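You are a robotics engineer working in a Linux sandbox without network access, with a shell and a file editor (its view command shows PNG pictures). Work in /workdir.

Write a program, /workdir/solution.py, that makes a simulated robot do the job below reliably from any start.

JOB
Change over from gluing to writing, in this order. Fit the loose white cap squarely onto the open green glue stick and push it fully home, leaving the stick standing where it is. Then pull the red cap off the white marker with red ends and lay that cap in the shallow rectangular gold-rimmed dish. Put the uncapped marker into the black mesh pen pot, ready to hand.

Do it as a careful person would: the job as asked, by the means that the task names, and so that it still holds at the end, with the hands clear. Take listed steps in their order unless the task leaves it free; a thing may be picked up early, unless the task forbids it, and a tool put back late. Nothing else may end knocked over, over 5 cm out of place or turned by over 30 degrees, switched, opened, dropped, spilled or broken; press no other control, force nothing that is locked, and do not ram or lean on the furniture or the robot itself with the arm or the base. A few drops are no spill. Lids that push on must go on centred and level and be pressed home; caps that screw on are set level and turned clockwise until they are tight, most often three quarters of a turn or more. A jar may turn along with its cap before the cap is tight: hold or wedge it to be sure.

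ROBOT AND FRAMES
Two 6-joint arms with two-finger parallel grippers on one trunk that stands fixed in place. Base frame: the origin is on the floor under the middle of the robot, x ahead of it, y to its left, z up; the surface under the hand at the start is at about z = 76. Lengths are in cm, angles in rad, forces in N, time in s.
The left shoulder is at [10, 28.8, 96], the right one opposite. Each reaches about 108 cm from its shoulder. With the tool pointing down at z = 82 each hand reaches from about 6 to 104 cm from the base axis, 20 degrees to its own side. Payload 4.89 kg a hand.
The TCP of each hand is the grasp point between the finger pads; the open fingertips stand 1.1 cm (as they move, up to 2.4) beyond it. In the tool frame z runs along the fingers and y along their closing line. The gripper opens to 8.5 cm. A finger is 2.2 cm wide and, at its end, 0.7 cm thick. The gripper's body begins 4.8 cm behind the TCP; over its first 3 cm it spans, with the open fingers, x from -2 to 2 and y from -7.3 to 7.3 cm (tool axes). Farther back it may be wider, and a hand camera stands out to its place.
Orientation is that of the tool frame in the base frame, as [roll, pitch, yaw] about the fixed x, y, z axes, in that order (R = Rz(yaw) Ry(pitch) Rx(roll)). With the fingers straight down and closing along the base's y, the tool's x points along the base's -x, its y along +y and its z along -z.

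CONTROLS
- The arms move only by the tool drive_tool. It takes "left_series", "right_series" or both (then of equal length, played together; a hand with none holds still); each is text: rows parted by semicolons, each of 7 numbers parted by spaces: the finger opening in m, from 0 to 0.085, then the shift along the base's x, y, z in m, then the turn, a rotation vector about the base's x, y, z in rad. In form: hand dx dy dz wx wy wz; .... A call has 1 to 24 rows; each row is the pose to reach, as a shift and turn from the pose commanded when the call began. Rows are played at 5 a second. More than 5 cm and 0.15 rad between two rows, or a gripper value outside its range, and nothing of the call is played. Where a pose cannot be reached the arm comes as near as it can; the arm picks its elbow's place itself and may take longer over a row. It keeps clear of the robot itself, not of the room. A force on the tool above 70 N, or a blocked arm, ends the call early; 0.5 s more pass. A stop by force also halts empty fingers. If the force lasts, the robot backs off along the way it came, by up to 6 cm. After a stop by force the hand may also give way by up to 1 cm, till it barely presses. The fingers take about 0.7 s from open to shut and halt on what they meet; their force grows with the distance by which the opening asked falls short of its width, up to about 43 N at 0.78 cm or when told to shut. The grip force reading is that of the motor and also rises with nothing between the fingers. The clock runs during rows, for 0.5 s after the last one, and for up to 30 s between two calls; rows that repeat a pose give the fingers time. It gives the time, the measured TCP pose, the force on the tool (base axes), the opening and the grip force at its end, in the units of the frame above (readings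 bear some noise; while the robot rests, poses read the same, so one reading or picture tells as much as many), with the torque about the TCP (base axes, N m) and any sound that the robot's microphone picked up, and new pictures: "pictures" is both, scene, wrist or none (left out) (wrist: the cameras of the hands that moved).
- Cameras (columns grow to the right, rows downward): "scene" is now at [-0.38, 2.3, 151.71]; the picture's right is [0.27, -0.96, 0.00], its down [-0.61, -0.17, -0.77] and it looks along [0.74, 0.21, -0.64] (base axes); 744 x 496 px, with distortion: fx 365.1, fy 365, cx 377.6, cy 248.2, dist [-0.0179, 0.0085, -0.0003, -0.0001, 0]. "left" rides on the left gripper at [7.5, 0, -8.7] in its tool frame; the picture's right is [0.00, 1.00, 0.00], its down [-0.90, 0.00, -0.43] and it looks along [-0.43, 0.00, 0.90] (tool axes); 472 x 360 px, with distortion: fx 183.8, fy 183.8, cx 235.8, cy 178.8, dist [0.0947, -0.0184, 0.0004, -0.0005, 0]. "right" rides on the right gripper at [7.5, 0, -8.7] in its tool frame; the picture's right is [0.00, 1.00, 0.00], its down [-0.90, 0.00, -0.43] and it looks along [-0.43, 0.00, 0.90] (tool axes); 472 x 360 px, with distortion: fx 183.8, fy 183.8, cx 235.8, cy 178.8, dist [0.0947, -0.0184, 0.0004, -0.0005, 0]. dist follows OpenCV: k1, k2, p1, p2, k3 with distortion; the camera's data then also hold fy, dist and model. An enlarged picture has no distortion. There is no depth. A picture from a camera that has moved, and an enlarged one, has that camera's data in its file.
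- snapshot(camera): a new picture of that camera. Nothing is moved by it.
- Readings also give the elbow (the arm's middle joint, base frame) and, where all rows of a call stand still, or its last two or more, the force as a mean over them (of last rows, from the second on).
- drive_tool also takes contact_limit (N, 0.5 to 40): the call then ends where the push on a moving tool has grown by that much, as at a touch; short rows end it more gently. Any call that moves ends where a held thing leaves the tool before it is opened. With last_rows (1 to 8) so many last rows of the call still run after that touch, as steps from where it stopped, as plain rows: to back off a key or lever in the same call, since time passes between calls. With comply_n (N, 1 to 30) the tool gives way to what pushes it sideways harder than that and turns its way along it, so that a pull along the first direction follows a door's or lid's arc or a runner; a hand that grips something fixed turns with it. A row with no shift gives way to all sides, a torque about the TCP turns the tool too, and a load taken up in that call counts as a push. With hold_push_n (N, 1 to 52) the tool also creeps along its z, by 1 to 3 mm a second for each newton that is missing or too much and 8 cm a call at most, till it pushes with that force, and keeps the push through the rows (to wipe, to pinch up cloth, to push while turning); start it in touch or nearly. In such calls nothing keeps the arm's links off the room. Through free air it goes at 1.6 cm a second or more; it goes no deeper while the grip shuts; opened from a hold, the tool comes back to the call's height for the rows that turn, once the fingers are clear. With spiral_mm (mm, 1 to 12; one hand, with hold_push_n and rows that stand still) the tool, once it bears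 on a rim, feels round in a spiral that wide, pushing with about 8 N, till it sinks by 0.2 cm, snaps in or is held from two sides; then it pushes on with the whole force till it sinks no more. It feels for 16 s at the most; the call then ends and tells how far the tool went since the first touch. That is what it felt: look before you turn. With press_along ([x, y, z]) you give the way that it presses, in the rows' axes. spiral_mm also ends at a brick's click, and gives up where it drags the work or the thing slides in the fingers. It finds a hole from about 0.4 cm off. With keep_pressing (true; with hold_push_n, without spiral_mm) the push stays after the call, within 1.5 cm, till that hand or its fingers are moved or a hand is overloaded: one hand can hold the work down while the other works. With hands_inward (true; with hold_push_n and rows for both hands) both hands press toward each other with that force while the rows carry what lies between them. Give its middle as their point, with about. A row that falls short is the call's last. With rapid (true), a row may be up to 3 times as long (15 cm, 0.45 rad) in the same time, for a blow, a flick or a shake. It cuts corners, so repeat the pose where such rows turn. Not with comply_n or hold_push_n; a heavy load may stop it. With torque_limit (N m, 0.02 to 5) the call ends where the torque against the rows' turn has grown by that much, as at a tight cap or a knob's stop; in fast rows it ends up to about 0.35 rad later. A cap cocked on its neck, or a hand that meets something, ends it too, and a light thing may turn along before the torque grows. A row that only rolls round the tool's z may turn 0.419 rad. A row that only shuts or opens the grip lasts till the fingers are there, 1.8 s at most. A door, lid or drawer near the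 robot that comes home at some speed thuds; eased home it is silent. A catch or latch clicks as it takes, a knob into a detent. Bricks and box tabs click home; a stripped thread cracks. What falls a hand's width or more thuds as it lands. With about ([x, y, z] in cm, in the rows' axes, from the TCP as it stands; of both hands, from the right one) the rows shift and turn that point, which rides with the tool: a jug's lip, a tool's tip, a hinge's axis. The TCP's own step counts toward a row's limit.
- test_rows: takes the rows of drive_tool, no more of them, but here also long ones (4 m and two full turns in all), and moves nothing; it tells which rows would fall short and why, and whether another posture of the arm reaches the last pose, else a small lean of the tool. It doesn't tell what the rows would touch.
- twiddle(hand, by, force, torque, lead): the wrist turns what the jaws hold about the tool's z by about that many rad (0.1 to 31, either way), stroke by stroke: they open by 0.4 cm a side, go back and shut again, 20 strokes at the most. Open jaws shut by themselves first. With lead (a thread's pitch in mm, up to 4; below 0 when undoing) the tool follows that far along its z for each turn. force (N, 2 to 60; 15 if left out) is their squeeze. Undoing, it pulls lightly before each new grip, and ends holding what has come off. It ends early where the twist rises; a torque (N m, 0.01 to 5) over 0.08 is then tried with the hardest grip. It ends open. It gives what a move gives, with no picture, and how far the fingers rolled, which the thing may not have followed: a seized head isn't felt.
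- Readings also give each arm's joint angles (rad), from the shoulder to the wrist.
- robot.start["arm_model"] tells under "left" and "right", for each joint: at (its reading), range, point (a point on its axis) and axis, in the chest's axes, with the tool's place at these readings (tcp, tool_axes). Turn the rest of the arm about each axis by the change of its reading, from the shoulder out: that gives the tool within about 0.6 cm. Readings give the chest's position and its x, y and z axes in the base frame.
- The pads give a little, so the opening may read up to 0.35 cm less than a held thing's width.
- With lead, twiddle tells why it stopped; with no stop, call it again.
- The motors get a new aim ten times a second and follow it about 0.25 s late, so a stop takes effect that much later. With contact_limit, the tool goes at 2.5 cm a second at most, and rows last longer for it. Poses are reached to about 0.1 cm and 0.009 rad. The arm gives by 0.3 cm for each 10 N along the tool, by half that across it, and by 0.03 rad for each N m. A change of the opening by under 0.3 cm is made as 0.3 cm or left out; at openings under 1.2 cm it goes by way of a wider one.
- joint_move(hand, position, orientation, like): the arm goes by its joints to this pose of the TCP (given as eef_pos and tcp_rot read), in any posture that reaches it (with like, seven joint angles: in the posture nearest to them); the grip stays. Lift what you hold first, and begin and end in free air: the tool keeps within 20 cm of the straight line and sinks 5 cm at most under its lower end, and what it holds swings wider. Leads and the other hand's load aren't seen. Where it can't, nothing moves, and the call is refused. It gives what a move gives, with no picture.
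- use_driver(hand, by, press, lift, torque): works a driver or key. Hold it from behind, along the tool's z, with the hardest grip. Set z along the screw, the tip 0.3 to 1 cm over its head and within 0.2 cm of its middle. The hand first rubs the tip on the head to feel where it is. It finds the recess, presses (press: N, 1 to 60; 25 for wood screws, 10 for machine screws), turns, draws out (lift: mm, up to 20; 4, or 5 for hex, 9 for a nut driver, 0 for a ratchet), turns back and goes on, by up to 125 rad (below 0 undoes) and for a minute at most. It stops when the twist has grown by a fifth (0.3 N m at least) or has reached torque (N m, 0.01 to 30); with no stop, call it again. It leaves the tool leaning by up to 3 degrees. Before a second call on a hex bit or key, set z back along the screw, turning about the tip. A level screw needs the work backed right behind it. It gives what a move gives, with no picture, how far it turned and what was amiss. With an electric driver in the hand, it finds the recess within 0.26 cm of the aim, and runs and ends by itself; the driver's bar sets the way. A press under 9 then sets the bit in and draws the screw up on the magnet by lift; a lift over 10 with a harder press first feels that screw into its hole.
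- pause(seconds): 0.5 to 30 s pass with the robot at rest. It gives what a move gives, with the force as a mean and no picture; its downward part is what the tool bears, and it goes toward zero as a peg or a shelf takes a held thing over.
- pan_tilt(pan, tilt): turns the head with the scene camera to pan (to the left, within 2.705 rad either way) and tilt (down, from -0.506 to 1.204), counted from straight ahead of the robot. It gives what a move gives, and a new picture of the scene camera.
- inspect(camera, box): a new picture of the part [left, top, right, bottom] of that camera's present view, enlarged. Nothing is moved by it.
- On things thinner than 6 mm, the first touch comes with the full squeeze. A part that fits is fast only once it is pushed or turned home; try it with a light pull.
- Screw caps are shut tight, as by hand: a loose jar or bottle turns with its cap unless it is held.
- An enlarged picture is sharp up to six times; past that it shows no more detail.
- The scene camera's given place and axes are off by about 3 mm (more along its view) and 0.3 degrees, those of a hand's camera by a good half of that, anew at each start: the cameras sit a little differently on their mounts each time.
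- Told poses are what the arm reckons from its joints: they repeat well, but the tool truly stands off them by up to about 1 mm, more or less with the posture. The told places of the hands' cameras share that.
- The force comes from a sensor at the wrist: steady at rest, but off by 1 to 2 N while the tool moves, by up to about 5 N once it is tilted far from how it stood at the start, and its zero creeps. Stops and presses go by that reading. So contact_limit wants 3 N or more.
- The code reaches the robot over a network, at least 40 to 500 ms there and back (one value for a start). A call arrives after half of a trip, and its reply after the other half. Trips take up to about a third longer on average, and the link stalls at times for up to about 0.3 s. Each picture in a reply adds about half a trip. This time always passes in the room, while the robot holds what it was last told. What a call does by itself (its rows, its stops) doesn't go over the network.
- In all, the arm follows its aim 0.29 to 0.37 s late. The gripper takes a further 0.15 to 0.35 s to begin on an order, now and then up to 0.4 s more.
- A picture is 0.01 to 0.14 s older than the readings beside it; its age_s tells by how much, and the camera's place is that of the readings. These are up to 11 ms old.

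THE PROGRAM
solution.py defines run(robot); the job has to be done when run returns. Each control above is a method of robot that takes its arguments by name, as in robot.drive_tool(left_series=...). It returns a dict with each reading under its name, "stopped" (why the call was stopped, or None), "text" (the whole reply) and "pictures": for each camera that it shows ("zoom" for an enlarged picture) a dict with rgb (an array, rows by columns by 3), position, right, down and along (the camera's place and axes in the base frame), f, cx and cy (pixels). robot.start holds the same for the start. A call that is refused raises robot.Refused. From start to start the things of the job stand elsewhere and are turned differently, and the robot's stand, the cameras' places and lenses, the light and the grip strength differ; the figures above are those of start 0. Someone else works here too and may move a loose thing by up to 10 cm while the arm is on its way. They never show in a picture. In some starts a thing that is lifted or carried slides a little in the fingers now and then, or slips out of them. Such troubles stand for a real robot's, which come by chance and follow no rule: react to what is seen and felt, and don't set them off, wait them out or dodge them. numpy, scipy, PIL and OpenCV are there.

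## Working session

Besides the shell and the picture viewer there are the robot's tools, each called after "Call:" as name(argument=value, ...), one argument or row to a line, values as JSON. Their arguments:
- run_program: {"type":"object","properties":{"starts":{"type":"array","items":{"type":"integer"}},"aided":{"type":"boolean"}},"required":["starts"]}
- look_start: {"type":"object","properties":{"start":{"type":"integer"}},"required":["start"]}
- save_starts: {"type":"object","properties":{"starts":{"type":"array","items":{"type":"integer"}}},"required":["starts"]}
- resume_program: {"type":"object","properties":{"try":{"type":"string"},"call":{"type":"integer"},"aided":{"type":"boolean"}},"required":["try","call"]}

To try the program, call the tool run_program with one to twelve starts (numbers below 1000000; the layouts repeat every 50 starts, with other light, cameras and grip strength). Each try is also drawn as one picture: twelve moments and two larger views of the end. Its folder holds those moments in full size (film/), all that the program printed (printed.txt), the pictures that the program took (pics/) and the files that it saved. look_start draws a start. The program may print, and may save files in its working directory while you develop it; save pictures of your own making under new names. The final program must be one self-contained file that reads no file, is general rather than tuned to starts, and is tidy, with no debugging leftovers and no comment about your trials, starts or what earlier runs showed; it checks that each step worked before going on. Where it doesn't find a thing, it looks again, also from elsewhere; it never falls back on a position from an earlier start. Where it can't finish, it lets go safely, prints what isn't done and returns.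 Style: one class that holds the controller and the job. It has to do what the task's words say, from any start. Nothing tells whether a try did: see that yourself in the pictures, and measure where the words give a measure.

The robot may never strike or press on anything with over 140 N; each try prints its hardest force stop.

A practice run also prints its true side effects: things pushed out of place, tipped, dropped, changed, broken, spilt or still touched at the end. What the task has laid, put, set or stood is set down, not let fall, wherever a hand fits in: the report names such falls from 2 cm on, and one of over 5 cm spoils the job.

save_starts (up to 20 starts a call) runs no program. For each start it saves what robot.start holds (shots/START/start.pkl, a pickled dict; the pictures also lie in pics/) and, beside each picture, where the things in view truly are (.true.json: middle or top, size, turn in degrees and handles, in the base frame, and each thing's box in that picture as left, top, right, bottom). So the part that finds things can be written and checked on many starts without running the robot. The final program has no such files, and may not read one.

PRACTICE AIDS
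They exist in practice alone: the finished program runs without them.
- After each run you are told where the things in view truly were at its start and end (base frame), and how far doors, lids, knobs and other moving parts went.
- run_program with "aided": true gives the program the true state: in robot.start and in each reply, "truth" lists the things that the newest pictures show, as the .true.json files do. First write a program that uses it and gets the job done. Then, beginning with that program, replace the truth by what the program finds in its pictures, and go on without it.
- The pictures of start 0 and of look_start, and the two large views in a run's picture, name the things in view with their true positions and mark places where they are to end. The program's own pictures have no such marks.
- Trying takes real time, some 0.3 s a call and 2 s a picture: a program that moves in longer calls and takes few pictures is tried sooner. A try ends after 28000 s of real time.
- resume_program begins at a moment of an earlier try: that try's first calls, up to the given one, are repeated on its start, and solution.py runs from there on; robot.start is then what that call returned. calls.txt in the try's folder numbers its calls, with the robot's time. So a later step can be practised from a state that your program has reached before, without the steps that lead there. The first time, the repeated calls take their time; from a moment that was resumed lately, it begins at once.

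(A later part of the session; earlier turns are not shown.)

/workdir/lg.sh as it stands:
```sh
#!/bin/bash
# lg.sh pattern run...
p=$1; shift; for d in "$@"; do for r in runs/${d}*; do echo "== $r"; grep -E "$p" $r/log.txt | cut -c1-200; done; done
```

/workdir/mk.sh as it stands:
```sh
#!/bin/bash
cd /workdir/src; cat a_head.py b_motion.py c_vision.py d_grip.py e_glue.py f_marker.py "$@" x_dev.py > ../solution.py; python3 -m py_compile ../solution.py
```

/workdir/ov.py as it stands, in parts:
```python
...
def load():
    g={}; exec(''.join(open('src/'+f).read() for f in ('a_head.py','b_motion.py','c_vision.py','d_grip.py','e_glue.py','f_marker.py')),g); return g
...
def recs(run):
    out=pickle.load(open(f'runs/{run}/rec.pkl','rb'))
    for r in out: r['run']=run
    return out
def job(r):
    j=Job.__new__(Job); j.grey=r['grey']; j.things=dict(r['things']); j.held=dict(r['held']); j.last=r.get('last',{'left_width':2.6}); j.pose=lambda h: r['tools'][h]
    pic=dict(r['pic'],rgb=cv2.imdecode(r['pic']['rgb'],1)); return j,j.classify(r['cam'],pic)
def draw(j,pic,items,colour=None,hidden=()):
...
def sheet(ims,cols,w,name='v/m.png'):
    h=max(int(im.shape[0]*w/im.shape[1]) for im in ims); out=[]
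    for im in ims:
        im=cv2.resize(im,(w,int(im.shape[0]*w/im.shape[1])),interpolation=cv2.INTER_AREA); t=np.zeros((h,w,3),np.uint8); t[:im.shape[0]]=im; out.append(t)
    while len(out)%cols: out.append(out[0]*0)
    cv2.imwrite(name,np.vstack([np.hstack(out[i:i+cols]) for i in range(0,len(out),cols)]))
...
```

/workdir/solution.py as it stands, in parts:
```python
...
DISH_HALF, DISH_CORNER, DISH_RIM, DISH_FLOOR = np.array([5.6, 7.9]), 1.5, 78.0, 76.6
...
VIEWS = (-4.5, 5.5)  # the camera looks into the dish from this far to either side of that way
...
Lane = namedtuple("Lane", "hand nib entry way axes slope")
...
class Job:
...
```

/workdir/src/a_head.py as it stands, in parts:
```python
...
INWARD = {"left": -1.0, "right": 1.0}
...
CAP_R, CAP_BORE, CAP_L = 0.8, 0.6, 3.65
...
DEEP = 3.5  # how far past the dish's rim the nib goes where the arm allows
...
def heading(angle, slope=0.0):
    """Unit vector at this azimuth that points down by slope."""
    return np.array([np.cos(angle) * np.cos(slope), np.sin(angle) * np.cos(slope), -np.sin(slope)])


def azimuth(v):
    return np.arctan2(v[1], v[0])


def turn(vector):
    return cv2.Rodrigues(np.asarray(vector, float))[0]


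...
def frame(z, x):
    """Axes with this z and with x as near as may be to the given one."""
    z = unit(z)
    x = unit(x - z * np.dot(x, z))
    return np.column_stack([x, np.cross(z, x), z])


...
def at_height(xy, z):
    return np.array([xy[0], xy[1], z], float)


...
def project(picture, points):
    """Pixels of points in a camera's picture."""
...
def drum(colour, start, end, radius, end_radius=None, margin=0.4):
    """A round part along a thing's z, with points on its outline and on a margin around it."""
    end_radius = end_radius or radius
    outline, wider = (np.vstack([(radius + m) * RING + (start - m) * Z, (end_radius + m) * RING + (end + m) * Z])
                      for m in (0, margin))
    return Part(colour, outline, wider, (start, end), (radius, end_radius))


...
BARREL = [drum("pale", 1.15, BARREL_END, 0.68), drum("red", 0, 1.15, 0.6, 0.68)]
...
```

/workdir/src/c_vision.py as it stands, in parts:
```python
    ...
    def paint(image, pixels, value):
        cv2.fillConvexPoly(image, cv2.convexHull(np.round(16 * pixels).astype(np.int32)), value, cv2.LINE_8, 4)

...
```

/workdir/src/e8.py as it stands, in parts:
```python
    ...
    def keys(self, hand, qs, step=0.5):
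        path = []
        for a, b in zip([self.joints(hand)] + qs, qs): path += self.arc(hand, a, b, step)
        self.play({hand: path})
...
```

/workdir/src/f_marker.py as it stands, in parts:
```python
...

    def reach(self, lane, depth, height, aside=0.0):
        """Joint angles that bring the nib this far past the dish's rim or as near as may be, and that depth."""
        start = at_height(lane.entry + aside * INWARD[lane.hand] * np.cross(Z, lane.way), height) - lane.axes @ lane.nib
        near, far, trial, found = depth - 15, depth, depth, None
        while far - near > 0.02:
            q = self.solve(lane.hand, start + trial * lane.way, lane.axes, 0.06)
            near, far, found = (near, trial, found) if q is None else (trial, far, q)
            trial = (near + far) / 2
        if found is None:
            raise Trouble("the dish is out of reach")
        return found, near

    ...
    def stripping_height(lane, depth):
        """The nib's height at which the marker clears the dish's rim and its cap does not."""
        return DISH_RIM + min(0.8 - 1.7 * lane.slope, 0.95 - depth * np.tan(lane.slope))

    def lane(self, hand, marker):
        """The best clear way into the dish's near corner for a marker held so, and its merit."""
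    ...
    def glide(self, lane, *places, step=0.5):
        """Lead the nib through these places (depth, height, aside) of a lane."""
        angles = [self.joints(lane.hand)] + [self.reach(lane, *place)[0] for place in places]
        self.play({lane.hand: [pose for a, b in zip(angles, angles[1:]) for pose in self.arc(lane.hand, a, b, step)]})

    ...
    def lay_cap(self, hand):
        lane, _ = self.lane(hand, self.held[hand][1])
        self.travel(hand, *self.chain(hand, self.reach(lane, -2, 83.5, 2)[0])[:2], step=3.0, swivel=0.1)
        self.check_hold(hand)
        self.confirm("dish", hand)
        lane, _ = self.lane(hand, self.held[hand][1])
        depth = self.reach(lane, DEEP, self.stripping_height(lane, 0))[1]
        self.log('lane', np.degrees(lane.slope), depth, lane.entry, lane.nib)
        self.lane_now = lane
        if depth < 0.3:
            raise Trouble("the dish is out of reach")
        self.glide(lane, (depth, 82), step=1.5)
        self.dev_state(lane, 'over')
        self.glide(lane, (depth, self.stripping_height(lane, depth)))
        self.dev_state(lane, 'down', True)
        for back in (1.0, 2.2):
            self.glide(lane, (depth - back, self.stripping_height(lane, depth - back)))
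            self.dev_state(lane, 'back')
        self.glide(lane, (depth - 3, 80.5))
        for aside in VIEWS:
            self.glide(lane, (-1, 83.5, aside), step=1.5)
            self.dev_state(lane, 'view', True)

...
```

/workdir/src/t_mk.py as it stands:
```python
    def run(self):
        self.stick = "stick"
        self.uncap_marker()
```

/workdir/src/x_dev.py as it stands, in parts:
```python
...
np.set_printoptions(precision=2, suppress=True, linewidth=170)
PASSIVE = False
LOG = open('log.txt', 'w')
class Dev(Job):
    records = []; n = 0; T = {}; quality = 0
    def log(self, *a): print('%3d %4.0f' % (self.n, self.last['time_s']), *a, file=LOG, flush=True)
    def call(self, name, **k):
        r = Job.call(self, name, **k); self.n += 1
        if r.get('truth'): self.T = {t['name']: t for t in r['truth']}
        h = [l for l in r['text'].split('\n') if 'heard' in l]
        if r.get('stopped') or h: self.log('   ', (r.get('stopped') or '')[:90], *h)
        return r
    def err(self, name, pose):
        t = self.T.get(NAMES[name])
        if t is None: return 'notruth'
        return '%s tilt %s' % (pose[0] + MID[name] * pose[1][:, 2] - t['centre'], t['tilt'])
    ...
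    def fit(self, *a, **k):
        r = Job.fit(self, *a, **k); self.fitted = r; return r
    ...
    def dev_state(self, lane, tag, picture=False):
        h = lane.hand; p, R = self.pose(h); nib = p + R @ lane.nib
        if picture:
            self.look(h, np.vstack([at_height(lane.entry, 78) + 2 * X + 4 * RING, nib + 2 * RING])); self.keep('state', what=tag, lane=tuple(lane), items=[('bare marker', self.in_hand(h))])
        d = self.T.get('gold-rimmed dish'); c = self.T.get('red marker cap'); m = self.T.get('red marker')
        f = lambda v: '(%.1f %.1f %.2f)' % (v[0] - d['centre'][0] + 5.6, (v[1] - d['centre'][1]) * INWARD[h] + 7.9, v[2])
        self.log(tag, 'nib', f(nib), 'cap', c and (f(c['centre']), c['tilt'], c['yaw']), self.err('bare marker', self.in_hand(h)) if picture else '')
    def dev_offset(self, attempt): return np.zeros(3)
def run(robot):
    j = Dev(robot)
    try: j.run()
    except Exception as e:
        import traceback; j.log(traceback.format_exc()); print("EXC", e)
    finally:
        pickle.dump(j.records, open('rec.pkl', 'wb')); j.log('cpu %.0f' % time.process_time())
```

Call:
run_program(
  starts=[19,12,2,33],
  aided=true,
)

```text
start 19: the program ran to its end; ended at 130 s after 66 calls; force stops 0; side effects: red marker is still touched; picture: runs/029_start19/film.png
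truly, at the start (base frame, cm): glue stick middle [59.9, 12.8, 80.1], turned -42.0 degrees; red marker middle [70.1, 9.1, 76.8], turned 0.0 degrees; gold-rimmed dish middle [125.8, 0.7, 77.1], turned -90.0 degrees; pen pot middle [75.6, -39.8, 80.9], turned 80.0 degrees; glue stick cap middle [72.0, 27.0, 77.3], turned -90.0 degrees; red marker cap middle [70.2, 14.4, 76.8], turned 0.0 degrees
truly, at the end (base frame, cm): glue stick middle [59.9, 12.8, 80.1], turned -42.0 degrees; red marker middle [112.0, 3.3, 84.7], turned -140.0 degrees; gold-rimmed dish middle [125.8, 0.7, 77.1], turned -90.0 degrees; pen pot middle [75.6, -39.8, 80.9], turned 80.0 degrees; paper trimmer middle [101.8, 6.3, 77.4], turned -102.0 degrees; trimmer rail middle [99.3, 0.8, 77.8], turned to -0.0 degrees (shut 0.0, open 100.0); black offcut middle [105.6, -3.1, 76.6], its own corners [[100.7, -0.3, 76.4], [104.5, -8.6, 76.3], [110.5, -5.9, 76.5], [106.7, 2.4, 76.5]], 100% lying open; swing-out ruler middle [105.0, 16.4, 77.2], turned to 0.0 degrees (shut 0.0, open 90.0); red marker cap middle [117.8, 1.2, 83.5], turned -140.0 degrees; width stop middle [117.3, 1.4, 78.0], slid to 0.0 (shut 0.0, open 9.0); camper card middle [114.6, -3.3, 76.6], its own corners [[109.8, 0.8, 76.5], [109.3, -6.8, 76.7], [119.5, -7.4, 76.5], [120.0, 0.1, 76.4]], 100% lying open; card with little trees middle [115.4, -2.8, 76.5], its own corners [[110.3, 1.1, 76.4], [110.2, -6.5, 76.6], [120.4, -6.7, 76.3], [120.5, 0.9, 76.3]], 100% lying open; clear charm box middle [96.5, -7.9, 77.6], turned -102.0 degrees; pink craft mat middle [107.0, 23.1, 76.1], turned -90.0 degrees; gold aeroplane middle [124.1, 2.8, 76.8], turned -68.0 degrees; gold diamond charm middle [123.1, -1.2, 76.8], turned -65.0 degrees
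truly, parts that move: swing-out ruler turns from 0 (shut) to 90 (open) degrees: 0 at the start, 0 to 0 on the way, 0 at the end; trimmer rail turns from 0 (shut) to 100 (open) degrees: -0 at the start, -0 to -0 on the way, -0 at the end; width stop slides from 0 (shut) to 90 (open) mm: 0 at the start, 0 to 0 on the way, 0 at the end

start 12: the program ran to its end; ended at 61 s after 30 calls; force stops 0; side effects: none; picture: runs/029_start12/film.png
truly, at the start (base frame, cm): glue stick middle [70.7, 29.7, 80.1], turned -164.0 degrees; red marker middle [70.1, 4.1, 76.8], turned 0.0 degrees; gold-rimmed dish middle [125.8, -4.3, 77.1], turned -90.0 degrees; pen pot middle [76.3, -32.1, 80.9], turned 16.0 degrees; glue stick cap middle [72.0, 22.0, 77.3], turned -90.0 degrees
truly, at the end (base frame, cm): glue stick middle [70.7, 29.7, 80.1], turned -164.0 degrees; red marker middle [70.8, -3.4, 76.8], turned 143.0 degrees; gold-rimmed dish middle [125.8, -4.3, 77.1], turned -90.0 degrees; pen pot middle [76.3, -32.1, 80.9], turned 16.0 degrees; red marker cap middle [73.9, 0.8, 76.9], turned 143.0 degrees; glue stick cap middle [72.0, 22.0, 77.3], turned -90.0 degrees; clear charm box middle [96.5, -12.8, 77.6], turned -102.0 degrees; trimmer rail middle [99.3, -4.2, 77.8], turned to -0.0 degrees (shut 0.0, open 100.0); paper trimmer middle [101.8, 1.4, 77.4], turned -102.0 degrees
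truly, parts that move: swing-out ruler turns from 0 (shut) to 90 (open) degrees: 0 at the start, 0 to 0 on the way, 0 at the end; trimmer rail turns from 0 (shut) to 100 (open) degrees: -0 at the start, -0 to -0 on the way, -0 at the end; tape runner cover turns from 0 (shut) to 105 (open) degrees: -0 at the start, -0 to -0 on the way, -0 at the end; width stop slides from 0 (shut) to 90 (open) mm: 0 at the start, 0 to 0 on the way, 0 at the end
EXC the marker slipped out of the fingers

start 2: the program ran to its end; ended at 124 s after 63 calls; force stops 0; side effects: red marker is still touched; picture: runs/029_start2/film.png
truly, at the start (base frame, cm): glue stick middle [60.5, 27.7, 80.1], turned 177.0 degrees; red marker middle [65.1, 14.1, 76.8], turned 0.0 degrees; gold-rimmed dish middle [120.8, 5.7, 77.1], turned -90.0 degrees; pen pot middle [72.3, -37.8, 80.9], turned 153.0 degrees; glue stick cap middle [67.0, 32.0, 77.3], turned -90.0 degrees; red marker cap middle [65.2, 19.4, 76.8], turned 0.0 degrees
truly, at the end (base frame, cm): glue stick middle [60.5, 27.7, 80.1], turned 177.0 degrees; red marker middle [107.2, 8.2, 84.8], turned -152.0 degrees; gold-rimmed dish middle [120.8, 5.7, 77.1], turned -90.0 degrees; pen pot middle [72.3, -37.8, 80.9], turned 153.0 degrees; paper trimmer middle [96.8, 11.3, 77.4], turned -102.0 degrees; trimmer rail middle [94.3, 5.8, 77.8], turned to -0.0 degrees (shut 0.0, open 100.0); black offcut middle [100.6, 1.9, 76.6], its own corners [[95.7, 4.7, 76.4], [99.5, -3.6, 76.3], [105.5, -0.9, 76.5], [101.7, 7.4, 76.5]], 100% lying open; width stop middle [112.3, 6.4, 78.0], slid to 0.0 (shut 0.0, open 9.0); swing-out ruler middle [100.0, 21.4, 77.2], turned to 0.0 degrees (shut 0.0, open 90.0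); camper card middle [109.6, 1.7, 76.6], its own corners [[104.8, 5.8, 76.5], [104.3, -1.8, 76.7], [114.5, -2.4, 76.5], [115.0, 5.1, 76.4]], 100% lying open; card with little trees middle [110.4, 2.2, 76.5], its own corners [[105.3, 6.1, 76.4], [105.2, -1.5, 76.6], [115.4, -1.6, 76.3], [115.5, 5.9, 76.3]], 100% lying open; gold button middle [91.2, -1.5, 77.1], turned 80.0 degrees; red marker cap middle [117.6, 11.0, 78.1], turned -120.0 degrees; clear charm box middle [91.5, -2.9, 77.6], turned -102.0 degrees; gold button middle [88.9, -1.0, 77.1], turned 46.0 degrees; gold button middle [88.6, -2.0, 77.4], turned 97.0 degrees
truly, parts that move: swing-out ruler turns from 0 (shut) to 90 (open) degrees: 0 at the start, 0 to 0 on the way, 0 at the end; trimmer rail turns from 0 (shut) to 100 (open) degrees: -0 at the start, -0 to -0 on the way, -0 at the end; width stop slides from 0 (shut) to 90 (open) mm: 0 at the start, 0 to 0 on the way, 0 at the end

start 33: the program ran to its end; ended at 116 s after 61 calls; force stops 0; side effects: red marker is still touched; picture: runs/029_start33/film.png
truly, at the start (base frame, cm): glue stick middle [61.0, 5.9, 80.1], turned -73.0 degrees; red marker middle [70.1, 4.1, 76.8], turned 0.0 degrees; gold-rimmed dish middle [125.8, -4.3, 77.1], turned -90.0 degrees; pen pot middle [69.3, -32.1, 80.9], turned -5.0 degrees; glue stick cap middle [72.0, 22.0, 77.3], turned -90.0 degrees; red marker cap middle [70.2, 9.4, 76.8], turned 0.0 degrees
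truly, at the end (base frame, cm): glue stick middle [61.0, 5.9, 80.1], turned -73.0 degrees; red marker middle [112.9, -7.0, 85.3], turned -96.0 degrees; gold-rimmed dish middle [125.8, -4.3, 77.1], turned -90.0 degrees; pen pot middle [69.3, -32.1, 80.9], turned -5.0 degrees; black offcut middle [105.6, -8.1, 76.6], its own corners [[100.7, -5.3, 76.4], [104.5, -13.6, 76.3], [110.5, -10.9, 76.5], [106.7, -2.6, 76.5]], 100% lying open; trimmer rail middle [99.3, -4.2, 77.8], turned to -0.0 degrees (shut 0.0, open 100.0); camper card middle [114.6, -8.3, 76.6], its own corners [[109.8, -4.2, 76.5], [109.3, -11.8, 76.7], [119.5, -12.4, 76.5], [120.0, -4.9, 76.4]], 100% lying open; red marker cap middle [118.6, -5.0, 83.5], turned -107.0 degrees; clear charm box middle [96.5, -12.9, 77.6], turned -102.0 degrees; card with little trees middle [115.4, -7.8, 76.5], its own corners [[110.3, -3.9, 76.4], [110.2, -11.5, 76.6], [120.4, -11.7, 76.3], [120.5, -4.1, 76.3]], 100% lying open; peach striped card middle [115.2, -6.9, 76.3], its own corners [[110.0, -3.2, 76.3], [110.1, -10.8, 76.6], [120.3, -10.7, 76.3], [120.2, -3.1, 76.3]], 100% lying open; paper trimmer middle [101.8, 1.3, 77.4], turned -102.0 degrees; width stop middle [117.3, -3.6, 78.0], slid to 0.0 (shut 0.0, open 9.0); pencil middle [108.0, -24.0, 76.4], turned -2.0 degrees; gold diamond charm middle [123.1, -6.2, 76.8], turned -65.0 degrees; gold aeroplane middle [124.1, -2.2, 76.8], turned -68.0 degrees
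truly, parts that move: trimmer rail turns from 0 (shut) to 100 (open) degrees: -0 at the start, -0 to -0 on the way, -0 at the end; tape runner cover turns from 0 (shut) to 105 (open) degrees: -0 at the start, -0 to -0 on the way, -0 at the end; swing-out ruler turns from 0 (shut) to 90 (open) degrees: 0 at the start, 0 to 0 on the way, 0 at the end; width stop slides from 0 (shut) to 90 (open) mm: 0 at the start, 0 to 0 on the way, 0 at the end
```

```bash
cd /workdir; ./lg.sh "hold|take|gap|lane|over|down|back|view|stop|slip|heard" 029
```

```text
== runs/029_start12
 20   36 hold (np.float64(1.440759990259263), 'right', 0.6, 0.55)
 27   55 take left marker w 1.41 F 19.8 [-0.03  0.12  0.05] tilt 90
 29   58 hold left marker moved 0.00 q 0.72 s 216 [-6.5  -0.    1.72] ang 90.0 err [-0.05  0.1   0.02] tilt 89
 30   61     stopped in row 7 (left hand): the held thing left the tool; the commanded pose is now the  heard: thud
 30   61 Traceback (most recent call last):
    self.pull_cap(hand, self.take_by_tail("marker", hand, grip))
  File "solution.py", line 991, in take_by_tail
    self.hand_over(giver, hand, grip, cap_grip)
  File "solution.py", line 961, in hand_over
    raise Trouble("the %s slipped out of the fingers" % name)
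<run_path>.Trouble: the marker slipped out of the fingers
== runs/029_start19
 20   36 hold (np.float64(1.7681190302193763), 'left', 0.6, 0.35)
 28   63 take right marker w 1.36 F 41.4 [-0.01  0.12 -0.05] tilt 89
 30   66 hold right marker moved 0.00 q 0.74 s 221 [-6.55 -0.    1.7 ] ang 89.6 err [-0.01  0.15  0.02] tilt 89
 33   75 hold right marker moved 0.00 q 0.76 s 224 [-6.55 -0.    1.7 ] ang 89.6 err [ 0.07 -0.13  0.02] tilt 90
 37   86 take left marker w 1.41 F 41.9 [ 0.12 -0.12 -0.01] tilt 89
 38   86 hold left marker moved 0.00 q 0.71 s 180 [0.43 0.   1.79] ang 20.2 err [ 0.12 -0.12 -0.01] tilt 89
 40   88 hold left marker moved 0.00 q 0.67 s 232 [0.43 0.   1.79] ang 20.2 err [ 0.11 -0.12 -0.01] tilt 90
 42   92 take right cap w 1.84 F 42.3 [ 0.1  -0.13 -0.02] tilt 90
 43   92 gap before told 0.02 true -0.07 w 1.84 1.41
 44   94      heard: pop
 49  100 gap after told 1.07 true 0.99 w 1.84 1.41
 55  114 hold left bare marker moved 0.00 q 0.66 s 197 [0.43 0.   1.79] ang 20.2 err [0.2  0.03 0.04] tilt 101
 56  114 lane 11.0 1.830078125 [120.35   6.27  78.  ] [ 4.63  0.   13.24]
 57  117 over nib (1.9 2.8 82.00) cap ('(1.9 2.8 81.80)', 108, -154.0) 
 59  119 down nib (1.9 2.9 78.52) cap ('(1.9 2.9 78.60)', 99, -131.0) [ 0.11  0.02 -0.01] tilt 101
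 60  121 back nib (0.9 2.7 78.39) cap ('(1.0 2.7 78.80)', 90, -109.0) 
 61  123 back nib (-0.2 2.2 78.40) cap ('(-0.2 2.2 78.80)', 90, -110.0) 
 64  127 view nib (0.5 -2.4 83.44) cap ('(0.5 -2.4 83.40)', 105, -140.0) [ 0.13  0.03 -0.05] tilt 101
 66  130 view nib (-2.4 7.3 83.53) cap ('(-2.4 7.4 83.40)', 105, -140.0) [ 0.19  0.07 -0.02] tilt 100
== runs/029_start2
 20   33 hold (np.float64(3.4792036732051037), 'left', 1.8, 0.35)
 28   58 take right marker w 1.36 F 32.3 [-0.03 -0.13 -0.05] tilt 89
 30   60 hold right marker moved 0.00 q 0.72 s 229 [-6.46 -0.    1.72] ang 89.9 err [-0.07 -0.15 -0.02] tilt 90
 33   69 hold right marker moved 0.00 q 0.75 s 230 [-6.46 -0.    1.72] ang 89.9 err [-0.07  0.04 -0.01] tilt 89
 37   81 take left marker w 1.4 F 32.7 [-0.07  0.05 -0.01] tilt 89
 38   81 hold left marker moved 0.00 q 0.59 s 132 [-0.03  0.    0.62] ang 20.1 err [-0.07  0.05 -0.01] tilt 89
 40   83 hold left marker moved 0.00 q 0.55 s 185 [-0.03  0.    0.62] ang 20.1 err [-0.05  0.06 -0.01] tilt 89
 42   87 take right cap w 1.78 F 32.2 [-0.02  0.09  0.01] tilt 89
 43   87 gap before told 0.01 true 0.00 w 1.78 1.4
 44   89      heard: pop
 46   92 gap after told 0.95 true 0.92 w 1.78 1.4
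 52  108 hold left bare marker moved 0.00 q 0.58 s 144 [-0.03  0.    0.62] ang 20.1 err [-0.06 -0.01 -0.01] tilt 105
 53  108 lane 14.999999999999998 3.5 [115.18  11.33  78.  ] [ 4.16  0.   12.08]
 54  111 over nib (3.3 3.1 81.97) cap ('(3.6 3.1 81.80)', 109, -160.0) 
 56  114 down nib (3.5 3.3 78.01) cap ('(3.7 3.2 77.90)', 107, -155.0) [-0.12  0.03  0.  ] tilt 105
 57  116 back nib (2.3 2.9 78.28) cap ('(2.5 2.9 78.10)', 108, -159.0) 
 58  117 back nib (1.2 2.6 78.41) cap ('(2.5 2.7 77.80)', 103, -127.0) 
 61  122 view nib (0.2 -2.4 83.47) cap ('(2.4 2.6 78.10)', 114, -120.0) [-0.05  0.01  0.3 ] tilt 109
 63  124 view nib (-2.5 7.4 83.53) cap ('(2.4 2.6 78.10)', 114, -120.0) [-0.05 -0.06  0.3 ] tilt 108
== runs/029_start33
 20   38 hold (np.float64(1.7299136055854436), 'right', 0.6, 0.45)
 27   58 take left marker w 1.41 F 26.5 [ 0.06 -0.06 -0.05] tilt 89
 29   60 hold left marker moved 0.00 q 0.75 s 213 [-5.45  0.    1.78] ang 90.3 err [ 0.02 -0.06  0.02] tilt 89
 31   63 hold left marker moved 0.00 q 0.76 s 211 [-5.45  0.    1.78] ang 90.3 err [ 0.04 -0.05 -0.03] tilt 89
 35   74 take right marker w 1.41 F 26.5 [ 0.06 -0.05 -0.04] tilt 89
 36   74 hold right marker moved 0.00 q 0.63 s 165 [0.4  0.   1.78] ang 25.7 err [ 0.06 -0.05 -0.04] tilt 89
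 38   77 hold right marker moved 0.00 q 0.64 s 230 [0.4  0.   1.78] ang 25.7 err [ 0.06 -0.04 -0.04] tilt 90
 40   81 take left cap w 1.81 F 26.9 [ 0.01 -0.   -0.04] tilt 90
 41   81 gap before told 0.01 true -0.07 w 1.81 1.41
 42   83      heard: pop
 44   85 gap after told 0.93 true 0.92 w 1.81 1.41
 50   99 hold right bare marker moved 0.00 q 0.70 s 186 [0.4  0.   1.78] ang 25.7 err [ 0.04 -0.08  0.09] tilt 106
 51   99 lane 16.0 1.419921875 [120.83 -10.19  78.  ] [ 5.69  0.   12.77]
 52  102 over nib (2.0 2.3 81.97) cap ('(2.1 2.5 81.70)', 113, -104.0) 
 54  105 down nib (2.0 2.3 78.41) cap ('(2.2 2.5 78.30)', 108, -102.0) [-0.03 -0.12  0.  ] tilt 106
 55  107 back nib (1.1 2.2 78.29) cap ('(1.3 2.3 78.70)', 97, -87.0) 
 56  108 back nib (-0.1 1.8 78.39) cap ('(0.1 2.0 78.80)', 95, -84.0) 
 59  113 view nib (0.8 -2.6 83.53) cap ('(1.0 -2.4 83.50)', 110, -106.0) [-0.09 -0.03 -0.1 ] tilt 104
 61  115 view nib (-1.8 7.0 83.48) cap ('(-1.6 7.2 83.50)', 110, -107.0) [ 0.01 -0.09 -0.1 ] tilt 105
```

```bash
cd /workdir; cat src/z_resume.py; sed -n 50,66p runs/029_start19/calls.txt | cut -c1-150; python3 - <<'E'
import pickle
from ov import *
for r in recs('029_start19'):
    if r['tag']=='state': print(r['n'],r['what'],r.keys()); 
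E
```

```text
ARM = {'point': [[6.0, -42.0, 0.0], [-0.84, -30.01, 0.0], [-0.84, -30.01, 0.0], [11.02, -38.33, 42.05], [44.96, -18.95, 45.1], [38.67, -7.93, 45.1], [47.37, -2.98, 35.11]], 'axis': [[0.0, 0.0, 1.0], [-0.4957, 0.8685, 0.0], [0.0, 0.0, 0.0], [-0.4957, 0.8685, 0.0], [0.4957, -0.8685, 0.0], [-0.8685, -0.4957, -0.0008], [0.0015, -0.0011, -1.0]], 'range': [[-2.9671, 2.9671], [-1.6581, 1.9548], [0.0, 0.0], [0.0349, 2.8623], [-1.1519, 4.7648], [-2.9671, 2.9671], [-3.0543, 3.0543]], 'tcp': [47.39, -2.99, 20.9], 'tool_axes': [[-1.0, 0.0022, -0.0015], [0.0022, 1.0, -0.0011], [0.0015, -0.0011, -1.0]]}
def run(robot):
    robot.start.setdefault('arm_model', {'right': ARM})
    robot.start.setdefault('chest position', [0, 0, 96])
    Job(robot).run()
50 101.4 s drive_tool
51 103.0 s drive_tool
52 107.5 s drive_tool
53 109.2 s drive_tool
54 113.8 s drive_tool
55 113.8 s inspect
56 114.8 s inspect
57 116.9 s drive_tool
58 119.4 s drive_tool
59 119.5 s inspect
60 121.3 s drive_tool
61 123.0 s drive_tool
62 125.2 s drive_tool
63 127.1 s drive_tool
64 127.2 s inspect
65 129.7 s drive_tool
66 129.8 s inspect
59 down dict_keys(['tag', 'n', 'pic', 'cam', 'grey', 'T', 'things', 'held', 'last', 'tools', 'what', 'lane', 'items', 'run'])
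64 view dict_keys(['tag', 'n', 'pic', 'cam', 'grey', 'T', 'things', 'held', 'last', 'tools', 'what', 'lane', 'items', 'run'])
66 view dict_keys(['tag', 'n', 'pic', 'cam', 'grey', 'T', 'things', 'held', 'last', 'tools', 'what', 'lane', 'items', 'run'])
```

```bash
cd /workdir; python3 - <<'E'
def sub(f,a,b,n=1):
    s=open(f).read(); assert a in s,(f,a); open(f,'w').write(s.replace(a,b) if n==0 else s.replace(a,b,n))
D='src/x_dev.py'
sub(D,'''        r = Job.call(self, name, **k); self.n += 1
''','''        self.states[self.n] = self.dump()
        r = Job.call(self, name, **k); self.n += 1
''')
sub(D,'''    def err(self''','''    states = {}
    def dump(self):
        slim = lambda p: dict(p, rgb=p['rgb'].shape)
        d = {a: b for a, b in self.__dict__.items() if a not in ('robot', 'last', 'pic', 'T')}
        d['head'] = slim(d['head']); d['mounts'] = {h: slim(m) for h, m in d['mounts'].items()}
        if 'lane_now' in d: d['lane_now'] = tuple(d['lane_now'])
        return pickle.dumps(d)
    def err(self''')
sub(D,'''    j = Dev(robot)
''','''    if STATE:
        import base64
        j = Dev.__new__(Dev); j.__dict__.update(pickle.loads(base64.b64decode(STATE))); j.robot = robot; j.last = robot.start
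        for p in [j.head, *j.mounts.values()]: p['rgb'] = np.zeros(p['rgb'], np.uint8)
        if hasattr(j, 'lane_now'): j.lane_now = Lane(*j.lane_now)
    else: j = Dev(robot)
''')
sub(D,"pickle.dump(j.records, open('rec.pkl', 'wb'));","pickle.dump(j.records, open('rec.pkl', 'wb')); j.states[j.n] = j.dump(); pickle.dump(j.states, open('states.pkl', 'wb'));")
sub(D,"PASSIVE = False\n","PASSIVE = False\nSTATE = None\n")
sub(D,"c and (f(c['centre']), c['tilt'], c['yaw']),","c and '%s %s %s' % (f(c['centre']), c['tilt'], c['yaw']), 'mk', m and m['tilt'],")
E
cat > rs.sh <<'E'
#!/bin/bash
# rs.sh SRCFILE RUN CALL : build solution.py that resumes with the job's state of that moment
cd /workdir; ./mk.sh $1; python3 - "$2" "$3" <<'P'
import sys,pickle,base64
st=pickle.load(open('runs/%s/states.pkl'%sys.argv[1],'rb'))[int(sys.argv[2])]
s=open('solution.py').read().replace('STATE = None','STATE = %r'%base64.b64encode(st).decode()); open('solution.py','w').write(s)
P
E
chmod +x rs.sh; python3 - <<'E'
F='/workdir/src/f_marker.py'
s=open(F).read()
i=s.index("        self.glide(lane, (depth, self.stripping_height(lane, depth)))"); k=s.index("        for aside in VIEWS:")
s=s[:i]+'''        low = DISH_RIM + 1.05 - 1.7 * np.tan(lane.slope + 0.1)
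        self.glide(lane, (depth, low + 0.5))
        self.dev_state(lane, 'near')
        self.glide(lane, (depth, low))
        self.dev_state(lane, 'down', True)
        for back in (0.3, 0.6, 1.0, 1.5, 2.2, 3):
            self.glide(lane, (depth - back, low + back * np.tan(lane.slope)))
            self.dev_state(lane, 'back')
        self.glide(lane, (depth - 3.5, 81))
'''+s[k:]
open(F,'w').write(s)
E
./mk.sh t_mk.py
```

```text
(no output)
```

Call:
run_program(
  starts=[19,33],
  aided=true,
)

```text
start 19: the program ran to its end; ended at 130 s after 70 calls; force stops 0; side effects: red marker is still touched; picture: runs/030_start19/film.png
truly, at the start (base frame, cm): glue stick middle [59.9, 12.8, 80.1], turned -42.0 degrees; red marker middle [70.1, 9.1, 76.8], turned 0.0 degrees; gold-rimmed dish middle [125.8, 0.7, 77.1], turned -90.0 degrees; pen pot middle [75.6, -39.8, 80.9], turned 80.0 degrees; glue stick cap middle [72.0, 27.0, 77.3], turned -90.0 degrees; red marker cap middle [70.2, 14.4, 76.8], turned 0.0 degrees
truly, at the end (base frame, cm): glue stick middle [59.9, 12.8, 80.1], turned -42.0 degrees; red marker middle [111.9, 3.2, 84.7], turned -143.0 degrees; gold-rimmed dish middle [125.8, 0.7, 77.1], turned -90.0 degrees; pen pot middle [75.6, -39.8, 80.9], turned 80.0 degrees; paper trimmer middle [101.8, 6.3, 77.4], turned -102.0 degrees; trimmer rail middle [99.3, 0.8, 77.8], turned to -0.0 degrees (shut 0.0, open 100.0); black offcut middle [105.6, -3.1, 76.6], its own corners [[100.7, -0.3, 76.4], [104.5, -8.6, 76.3], [110.5, -5.9, 76.5], [106.7, 2.4, 76.5]], 100% lying open; swing-out ruler middle [105.0, 16.4, 77.2], turned to 0.0 degrees (shut 0.0, open 90.0); width stop middle [117.3, 1.4, 78.0], slid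 to 0.0 (shut 0.0, open 9.0); camper card middle [114.6, -3.3, 76.6], its own corners [[109.8, 0.8, 76.5], [109.3, -6.8, 76.7], [119.5, -7.4, 76.5], [120.0, 0.1, 76.4]], 100% lying open; card with little trees middle [115.4, -2.8, 76.5], its own corners [[110.3, 1.1, 76.4], [110.2, -6.5, 76.6], [120.4, -6.7, 76.3], [120.5, 0.9, 76.3]], 100% lying open; clear charm box middle [96.5, -7.9, 77.6], turned -102.0 degrees; red marker cap middle [121.7, 6.5, 78.3], turned -142.0 degrees; pink craft mat middle [107.0, 23.1, 76.1], turned -90.0 degrees; gold aeroplane middle [124.1, 2.8, 76.8], turned -68.0 degrees; gold diamond charm middle [123.1, -1.2, 76.8], turned -65.0 degrees
truly, parts that move: swing-out ruler turns from 0 (shut) to 90 (open) degrees: 0 at the start, 0 to 0 on the way, 0 at the end; trimmer rail turns from 0 (shut) to 100 (open) degrees: -0 at the start, -0 to -0 on the way, -0 at the end; width stop slides from 0 (shut) to 90 (open) mm: 0 at the start, 0 to 0 on the way, 0 at the end

start 33: the program ran to its end; ended at 121 s after 65 calls; force stops 0; side effects: red marker is still touched; picture: runs/030_start33/film.png
truly, at the start (base frame, cm): glue stick middle [61.0, 5.9, 80.1], turned -73.0 degrees; red marker middle [70.1, 4.1, 76.8], turned 0.0 degrees; gold-rimmed dish middle [125.8, -4.3, 77.1], turned -90.0 degrees; pen pot middle [69.3, -32.1, 80.9], turned -5.0 degrees; glue stick cap middle [72.0, 22.0, 77.3], turned -90.0 degrees; red marker cap middle [70.2, 9.4, 76.8], turned 0.0 degrees
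truly, at the end (base frame, cm): glue stick middle [61.0, 5.9, 80.1], turned -73.0 degrees; red marker middle [112.8, -6.9, 85.2], turned -96.0 degrees; gold-rimmed dish middle [125.8, -4.3, 77.1], turned -90.0 degrees; pen pot middle [69.3, -32.1, 80.9], turned -5.0 degrees; black offcut middle [105.6, -8.1, 76.6], its own corners [[100.7, -5.3, 76.4], [104.5, -13.6, 76.3], [110.5, -10.9, 76.5], [106.7, -2.6, 76.5]], 100% lying open; trimmer rail middle [99.3, -4.2, 77.8], turned to -0.0 degrees (shut 0.0, open 100.0); camper card middle [114.6, -8.3, 76.6], its own corners [[109.8, -4.2, 76.5], [109.3, -11.8, 76.7], [119.5, -12.4, 76.5], [120.0, -4.9, 76.4]], 100% lying open; clear charm box middle [96.5, -12.9, 77.6], turned -102.0 degrees; card with little trees middle [115.4, -7.8, 76.5], its own corners [[110.3, -3.9, 76.4], [110.2, -11.5, 76.6], [120.4, -11.7, 76.3], [120.5, -4.1, 76.3]], 100% lying open; peach striped card middle [115.2, -6.9, 76.3], its own corners [[110.0, -3.2, 76.3], [110.1, -10.8, 76.6], [120.3, -10.7, 76.3], [120.2, -3.1, 76.3]], 100% lying open; paper trimmer middle [101.8, 1.3, 77.4], turned -102.0 degrees; width stop middle [117.3, -3.6, 78.0], slid to 0.0 (shut 0.0, open 9.0); red marker cap middle [121.5, -10.1, 78.4], turned -146.0 degrees; pencil middle [108.0, -24.0, 76.4], turned -2.0 degrees; gold diamond charm middle [123.1, -6.2, 76.8], turned -65.0 degrees; gold aeroplane middle [124.1, -2.2, 76.8], turned -68.0 degrees
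truly, parts that move: trimmer rail turns from 0 (shut) to 100 (open) degrees: -0 at the start, -0 to -0 on the way, -0 at the end; tape runner cover turns from 0 (shut) to 105 (open) degrees: -0 at the start, -0 to -0 on the way, -0 at the end; swing-out ruler turns from 0 (shut) to 90 (open) degrees: 0 at the start, 0 to 0 on the way, 0 at the end; width stop slides from 0 (shut) to 90 (open) mm: 0 at the start, 0 to 0 on the way, 0 at the end
```

```bash
cd /workdir; ./lg.sh "gap a|lane|over|near|down|back|view|stop|slip" 030
```

```text
== runs/030_start19
 48   94 gap after told 0.96 true 0.92 w 1.79 1.41
 55  108 lane 11.0 1.830078125 [120.23   6.07  78.  ] [ 4.61  0.   13.21]
 56  111 over nib (1.7 3.1 82.09) cap (1.7 3.1 82.00) 104 -152.0 mk 101 
 57  113 near nib (1.8 3.0 79.08) cap (1.8 3.0 79.00) 104 -152.0 mk 101 
 59  115 down nib (1.7 3.1 78.54) cap (1.7 3.0 78.70) 96 -124.0 mk 101 [0.15 0.   0.05] tilt 101
 60  116 back nib (1.5 3.0 78.49) cap (1.5 2.9 78.70) 94 -117.0 mk 101 
 61  117 back nib (1.2 2.9 78.67) cap (1.1 2.8 78.70) 100 -128.0 mk 101 
 62  119 back nib (0.8 2.7 78.74) cap (0.9 2.7 78.70) 100 -129.0 mk 101 
 63  120 back nib (0.3 2.6 78.81) cap (1.0 2.7 78.70) 106 -138.0 mk 101 
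 64  122 back nib (-0.3 2.4 79.08) cap (1.2 2.7 78.50) 119 -148.0 mk 101 
 65  124 back nib (-1.1 2.2 79.05) cap (1.5 2.1 78.30) 122 -142.0 mk 101 
 68  128 view nib (0.4 -2.1 83.50) cap (1.5 2.1 78.30) 122 -142.0 mk 101 [ 0.17 -0.04 -0.  ] tilt 101
 70  130 view nib (-2.6 7.5 83.52) cap (1.5 2.1 78.30) 122 -142.0 mk 101 [ 0.13 -0.02  0.  ] tilt 101
== runs/030_start33
 43   83 gap after told 0.95 true 0.92 w 1.84 1.41
 50   97 lane 16.0 1.537109375 [120.72 -10.2   78.  ] [ 5.67 -0.   12.79]
 51  100 over nib (1.9 2.4 81.95) cap (2.0 2.5 81.70) 110 -104.0 mk 106 
 52  103 near nib (2.0 2.5 78.90) cap (2.1 2.6 78.70) 110 -104.0 mk 106 
 54  104 down nib (2.0 2.4 78.47) cap (2.1 2.5 78.30) 108 -102.0 mk 106 [ 0.01 -0.06  0.05] tilt 106
 55  106 back nib (1.7 2.3 78.36) cap (1.8 2.4 78.60) 102 -95.0 mk 105 
 56  108 back nib (1.4 2.3 78.51) cap (1.5 2.4 78.50) 108 -104.0 mk 105 
 57  109 back nib (1.0 2.2 78.73) cap (1.1 2.4 78.70) 108 -105.0 mk 105 
 58  110 back nib (0.5 1.9 78.72) cap (0.8 2.1 78.70) 107 -115.0 mk 105 
 59  112 back nib (-0.1 1.8 79.09) cap None mk 105 
 60  114 back nib (-0.9 1.7 79.22) cap None mk 105 
 63  118 view nib (0.8 -2.7 83.51) cap (1.3 2.1 78.40) 126 -146.0 mk 105 [-0.06 -0.05  0.02] tilt 105
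 65  120 view nib (-1.9 7.2 83.46) cap None mk 105 [-0.05 -0.1  -0.02] tilt 105
```

```bash
cd /workdir; cat > t24.py <<'E'
from ov import *
import time
def seecap(j,pics,lane):
    start=at_height(lane.entry+2.2*lane.way,77.9)
    found=[]
    for angle in (-0.8,0,0.8,1.6):
        R=frame(heading(azimuth(lane.way)+angle,0.3),Z)
        pose=(start-CAP_L/2*R[:,2],R)
        found.append(j.fit('cap',pose,pics,(X,Y,Z),(Z,R[:,1])))
    return found
ims=[]
for run in sys.argv[1:]:
    V=[r for r in recs(run) if r['tag']=='state' and r.get('what','view')=='view'][-2:]
    pics=[]
    for r in V:
        j,pic=job(r); lane=Lane(*r['lane']); 
        j.paint(pic['colours']['red'],project(pic,np.vstack([p.margin for p in BARREL+[drum('red',9,12.2,0.6)]])@r['items'][0][1][1].T+r['items'][0][1][0]),0); pics.append(pic)
    t=time.time(); F=seecap(j,pics,lane)
    for pose,q,e in F: 
        T=V[0]['T'].get('red marker cap'); print(run,'%.2f %.0f'%(q,e),'az %.0f tilt %.0f'%(np.degrees(azimuth(pose[1][:,2])),np.degrees(np.arccos(pose[1][2,2]))),err(V[0],'cap',pose),T and T['tilt'])
    pose=max(F,key=lambda f:f[2])[0]; print(time.time()-t)
    ims+=[draw(j,p,[('cap',pose)]) for p in pics]
sheet(ims,4,400)
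E
python3 t24.py 030_start19 030_start33 029_start2
```

```text
030_start19 0.86 258 az -35 tilt 123 [ 0.05 -0.12  0.05] 122
030_start19 0.86 258 az -35 tilt 123 [ 0.06 -0.12  0.05] 122
030_start19 0.23 83 az 53 tilt 128 [ 1.61  0.03 -1.43] 122
030_start19 0.86 122 az 145 tilt 57 [-0.   -0.08  0.09] 122
1.9006595611572266
030_start33 0.86 252 az 19 tilt 127 [ 0.25 -0.16  0.09] 126
030_start33 0.87 252 az 19 tilt 127 [ 0.25 -0.15  0.08] 126
030_start33 0.87 252 az 19 tilt 127 [ 0.25 -0.16  0.08] 126
030_start33 0.87 253 az 19 tilt 127 [ 0.24 -0.15  0.08] 126
2.0317721366882324
029_start2 0.81 257 az -9 tilt 115 [-0.08 -0.16  0.  ] 114
029_start2 0.80 257 az -9 tilt 115 [-0.09 -0.16  0.02] 114
029_start2 0.80 257 az -9 tilt 115 [-0.07 -0.16  0.  ] 114
029_start2 0.13 102 az -79 tilt 153 [ 1.43 -1.08 -1.89] 114
1.8184971809387207
```

View /workdir/v/m.png

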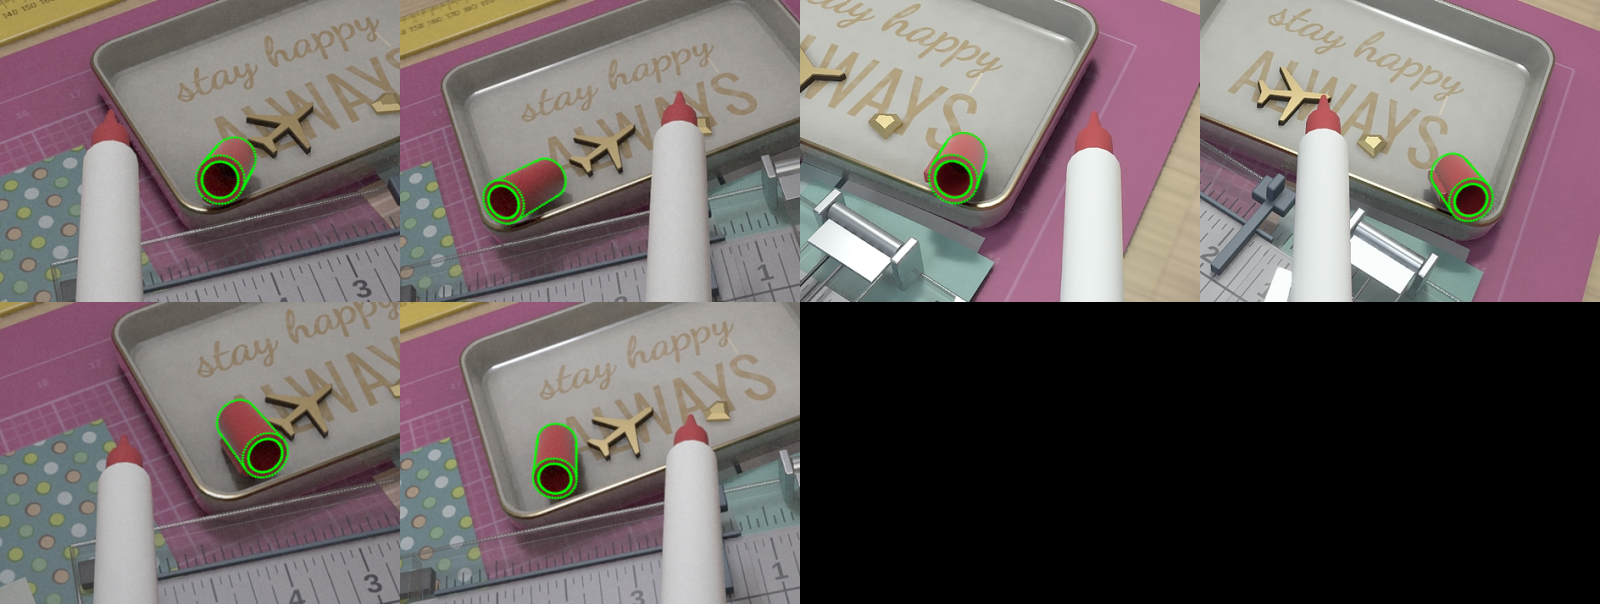

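```bash
cd /workdir; python3 - <<'E'
def sub(f,a,b,n=1):
    s=open(f).read(); assert a in s,(f,a); open(f,'w').write(s.replace(a,b) if n==0 else s.replace(a,b,n))
F='src/f_marker.py'
sub(F,'def reach(self, lane, depth, height, aside=0.0):','def reach(self, lane, depth, height, aside=0.0, roll=0.0):')
sub(F,'''        start = at_height(lane.entry + aside * INWARD[lane.hand] * np.cross(Z, lane.way), height) - lane.axes @ lane.nib
''','''        R = lane.axes @ turn(-roll * INWARD[lane.hand] * Z)
        start = at_height(lane.entry + aside * INWARD[lane.hand] * np.cross(Z, lane.way), height) - R @ lane.nib
''')
sub(F,'start + trial * lane.way, lane.axes, 0.06)','start + trial * lane.way, R, 0.06)')
sub(F,'return DISH_RIM + min(0.8 - 1.7 * lane.slope, 0.95 - depth * np.tan(lane.slope))','return DISH_RIM + 0.88 - depth * np.tan(lane.slope)')
E
cat > src/t_ex.py <<'E'
    def run(self):
        lane = self.lane_now
        depth = self.reach(lane, DEEP, 79, 0, 0.5)[1]
        self.log('depth', depth, self.reach(lane, DEEP, 79)[1])
        self.glide(lane, (depth, 79))
        self.dev_state(lane, 'there', True)
        for i in range(8):
            self.glide(lane, *[(depth, 79, 0, 0.5), (depth, 79)] * 2, step=3)
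            self.dev_state(lane, 'walk', True)
E
./rs.sh t_ex.py 030_start19 56
```

```text
(no output)
```

Call:
resume_program(
  try="030_start19",
  call=56,
  aided=true,
)

```text
start 19: the program ran to its end; ended at 170 s after 26 calls; force stops 0; side effects: red marker is still touched; picture: runs/031_start19/film.png
truly, at the start (base frame, cm): glue stick middle [59.9, 12.8, 80.1], turned -42.0 degrees; red marker middle [70.1, 9.1, 76.8], turned 0.0 degrees; gold-rimmed dish middle [125.8, 0.7, 77.1], turned -90.0 degrees; pen pot middle [75.6, -39.8, 80.9], turned 80.0 degrees; glue stick cap middle [72.0, 27.0, 77.3], turned -90.0 degrees; red marker cap middle [70.2, 14.4, 76.8], turned 0.0 degrees
truly, at the end (base frame, cm): glue stick middle [59.9, 12.8, 80.1], turned -42.0 degrees; red marker middle [116.0, 7.7, 80.1], turned -144.0 degrees; gold-rimmed dish middle [125.8, 0.7, 77.1], turned -90.0 degrees; pen pot middle [75.6, -39.8, 80.9], turned 80.0 degrees; swing-out ruler middle [105.0, 16.4, 77.2], turned to 0.0 degrees (shut 0.0, open 90.0); paper trimmer middle [101.8, 6.3, 77.4], turned -102.0 degrees; width stop middle [117.3, 1.4, 78.0], slid to 0.0 (shut 0.0, open 9.0); red marker cap middle [121.7, 5.6, 78.8], turned -156.0 degrees; trimmer rail middle [99.3, 0.8, 77.8], turned to -0.0 degrees (shut 0.0, open 100.0); pink craft mat middle [107.0, 23.1, 76.1], turned -90.0 degrees; black offcut middle [105.6, -3.1, 76.6], its own corners [[100.7, -0.3, 76.4], [104.5, -8.6, 76.3], [110.5, -5.9, 76.5], [106.7, 2.4, 76.5]], 100% lying open; peach striped card middle [115.2, -1.9, 76.3], its own corners [[110.0, 1.8, 76.3], [110.1, -5.8, 76.6], [120.3, -5.7, 76.3], [120.2, 1.9, 76.3]], 100% lying open; card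 with little trees middle [115.4, -2.8, 76.5], its own corners [[110.3, 1.1, 76.4], [110.2, -6.5, 76.6], [120.4, -6.7, 76.3], [120.5, 0.9, 76.3]], 100% lying open; dotted scrapbook page middle [112.5, 25.4, 76.3], its own corners [[97.2, 40.8, 76.3], [97.2, 10.1, 76.3], [127.8, 10.1, 76.3], [127.8, 40.8, 76.3]], 100% lying open; gold aeroplane middle [124.1, 2.8, 76.8], turned -68.0 degrees; black-edged photo panel middle [112.0, 27.3, 76.4], its own corners [[106.3, 38.5, 76.4], [106.4, 16.1, 76.3], [117.6, 16.1, 76.3], [117.5, 38.5, 76.4]], 100% lying open
truly, parts that move: swing-out ruler turns from 0 (shut) to 90 (open) degrees: 0 at the start, 0 to 0 on the way, 0 at the end; trimmer rail turns from 0 (shut) to 100 (open) degrees: -0 at the start, -0 to -0 on the way, -0 at the end; width stop slides from 0 (shut) to 90 (open) mm: 0 at the start, 0 to 0 on the way, 0 at the end
```

```bash
cd /workdir; ./lg.sh "." 031
```

```text
== runs/031_start19
 56  111 depth 1.5078125 1.9033203125
 58  113 there nib (1.5 3.0 79.07) cap (1.5 2.9 79.00) 104 -152.0 mk 101 [0.12 0.01 0.03] tilt 101
 61  120 walk nib (1.5 3.0 79.10) cap (1.5 2.9 79.00) 104 -152.0 mk 101 [ 0.11  0.03 -0.04] tilt 101
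 64  127 walk nib (1.5 3.0 78.97) cap (1.4 3.0 78.80) 104 -153.0 mk 101 [0.17 0.03 0.03] tilt 101
 67  134 walk nib (1.4 2.9 79.04) cap (1.4 2.9 78.90) 105 -153.0 mk 101 [0.1  0.05 0.  ] tilt 101
 70  141 walk nib (1.4 3.0 78.99) cap (1.4 2.9 78.80) 105 -154.0 mk 101 [ 0.15  0.03 -0.  ] tilt 101
 73  149 walk nib (1.5 2.9 79.00) cap (1.5 2.9 78.80) 105 -153.0 mk 101 [0.15 0.04 0.07] tilt 101
 76  156 walk nib (1.4 3.0 79.01) cap (1.4 2.9 78.80) 105 -154.0 mk 101 [ 0.14  0.05 -0.02] tilt 101
 79  163 walk nib (1.5 2.9 78.99) cap (1.5 2.9 78.80) 105 -154.0 mk 101 [ 0.17 -0.01  0.07] tilt 101
 82  170 walk nib (1.5 3.0 79.02) cap (1.5 3.0 78.80) 105 -156.0 mk 101 [0.12 0.02 0.12] tilt 101
 82  170 cpu 1
```

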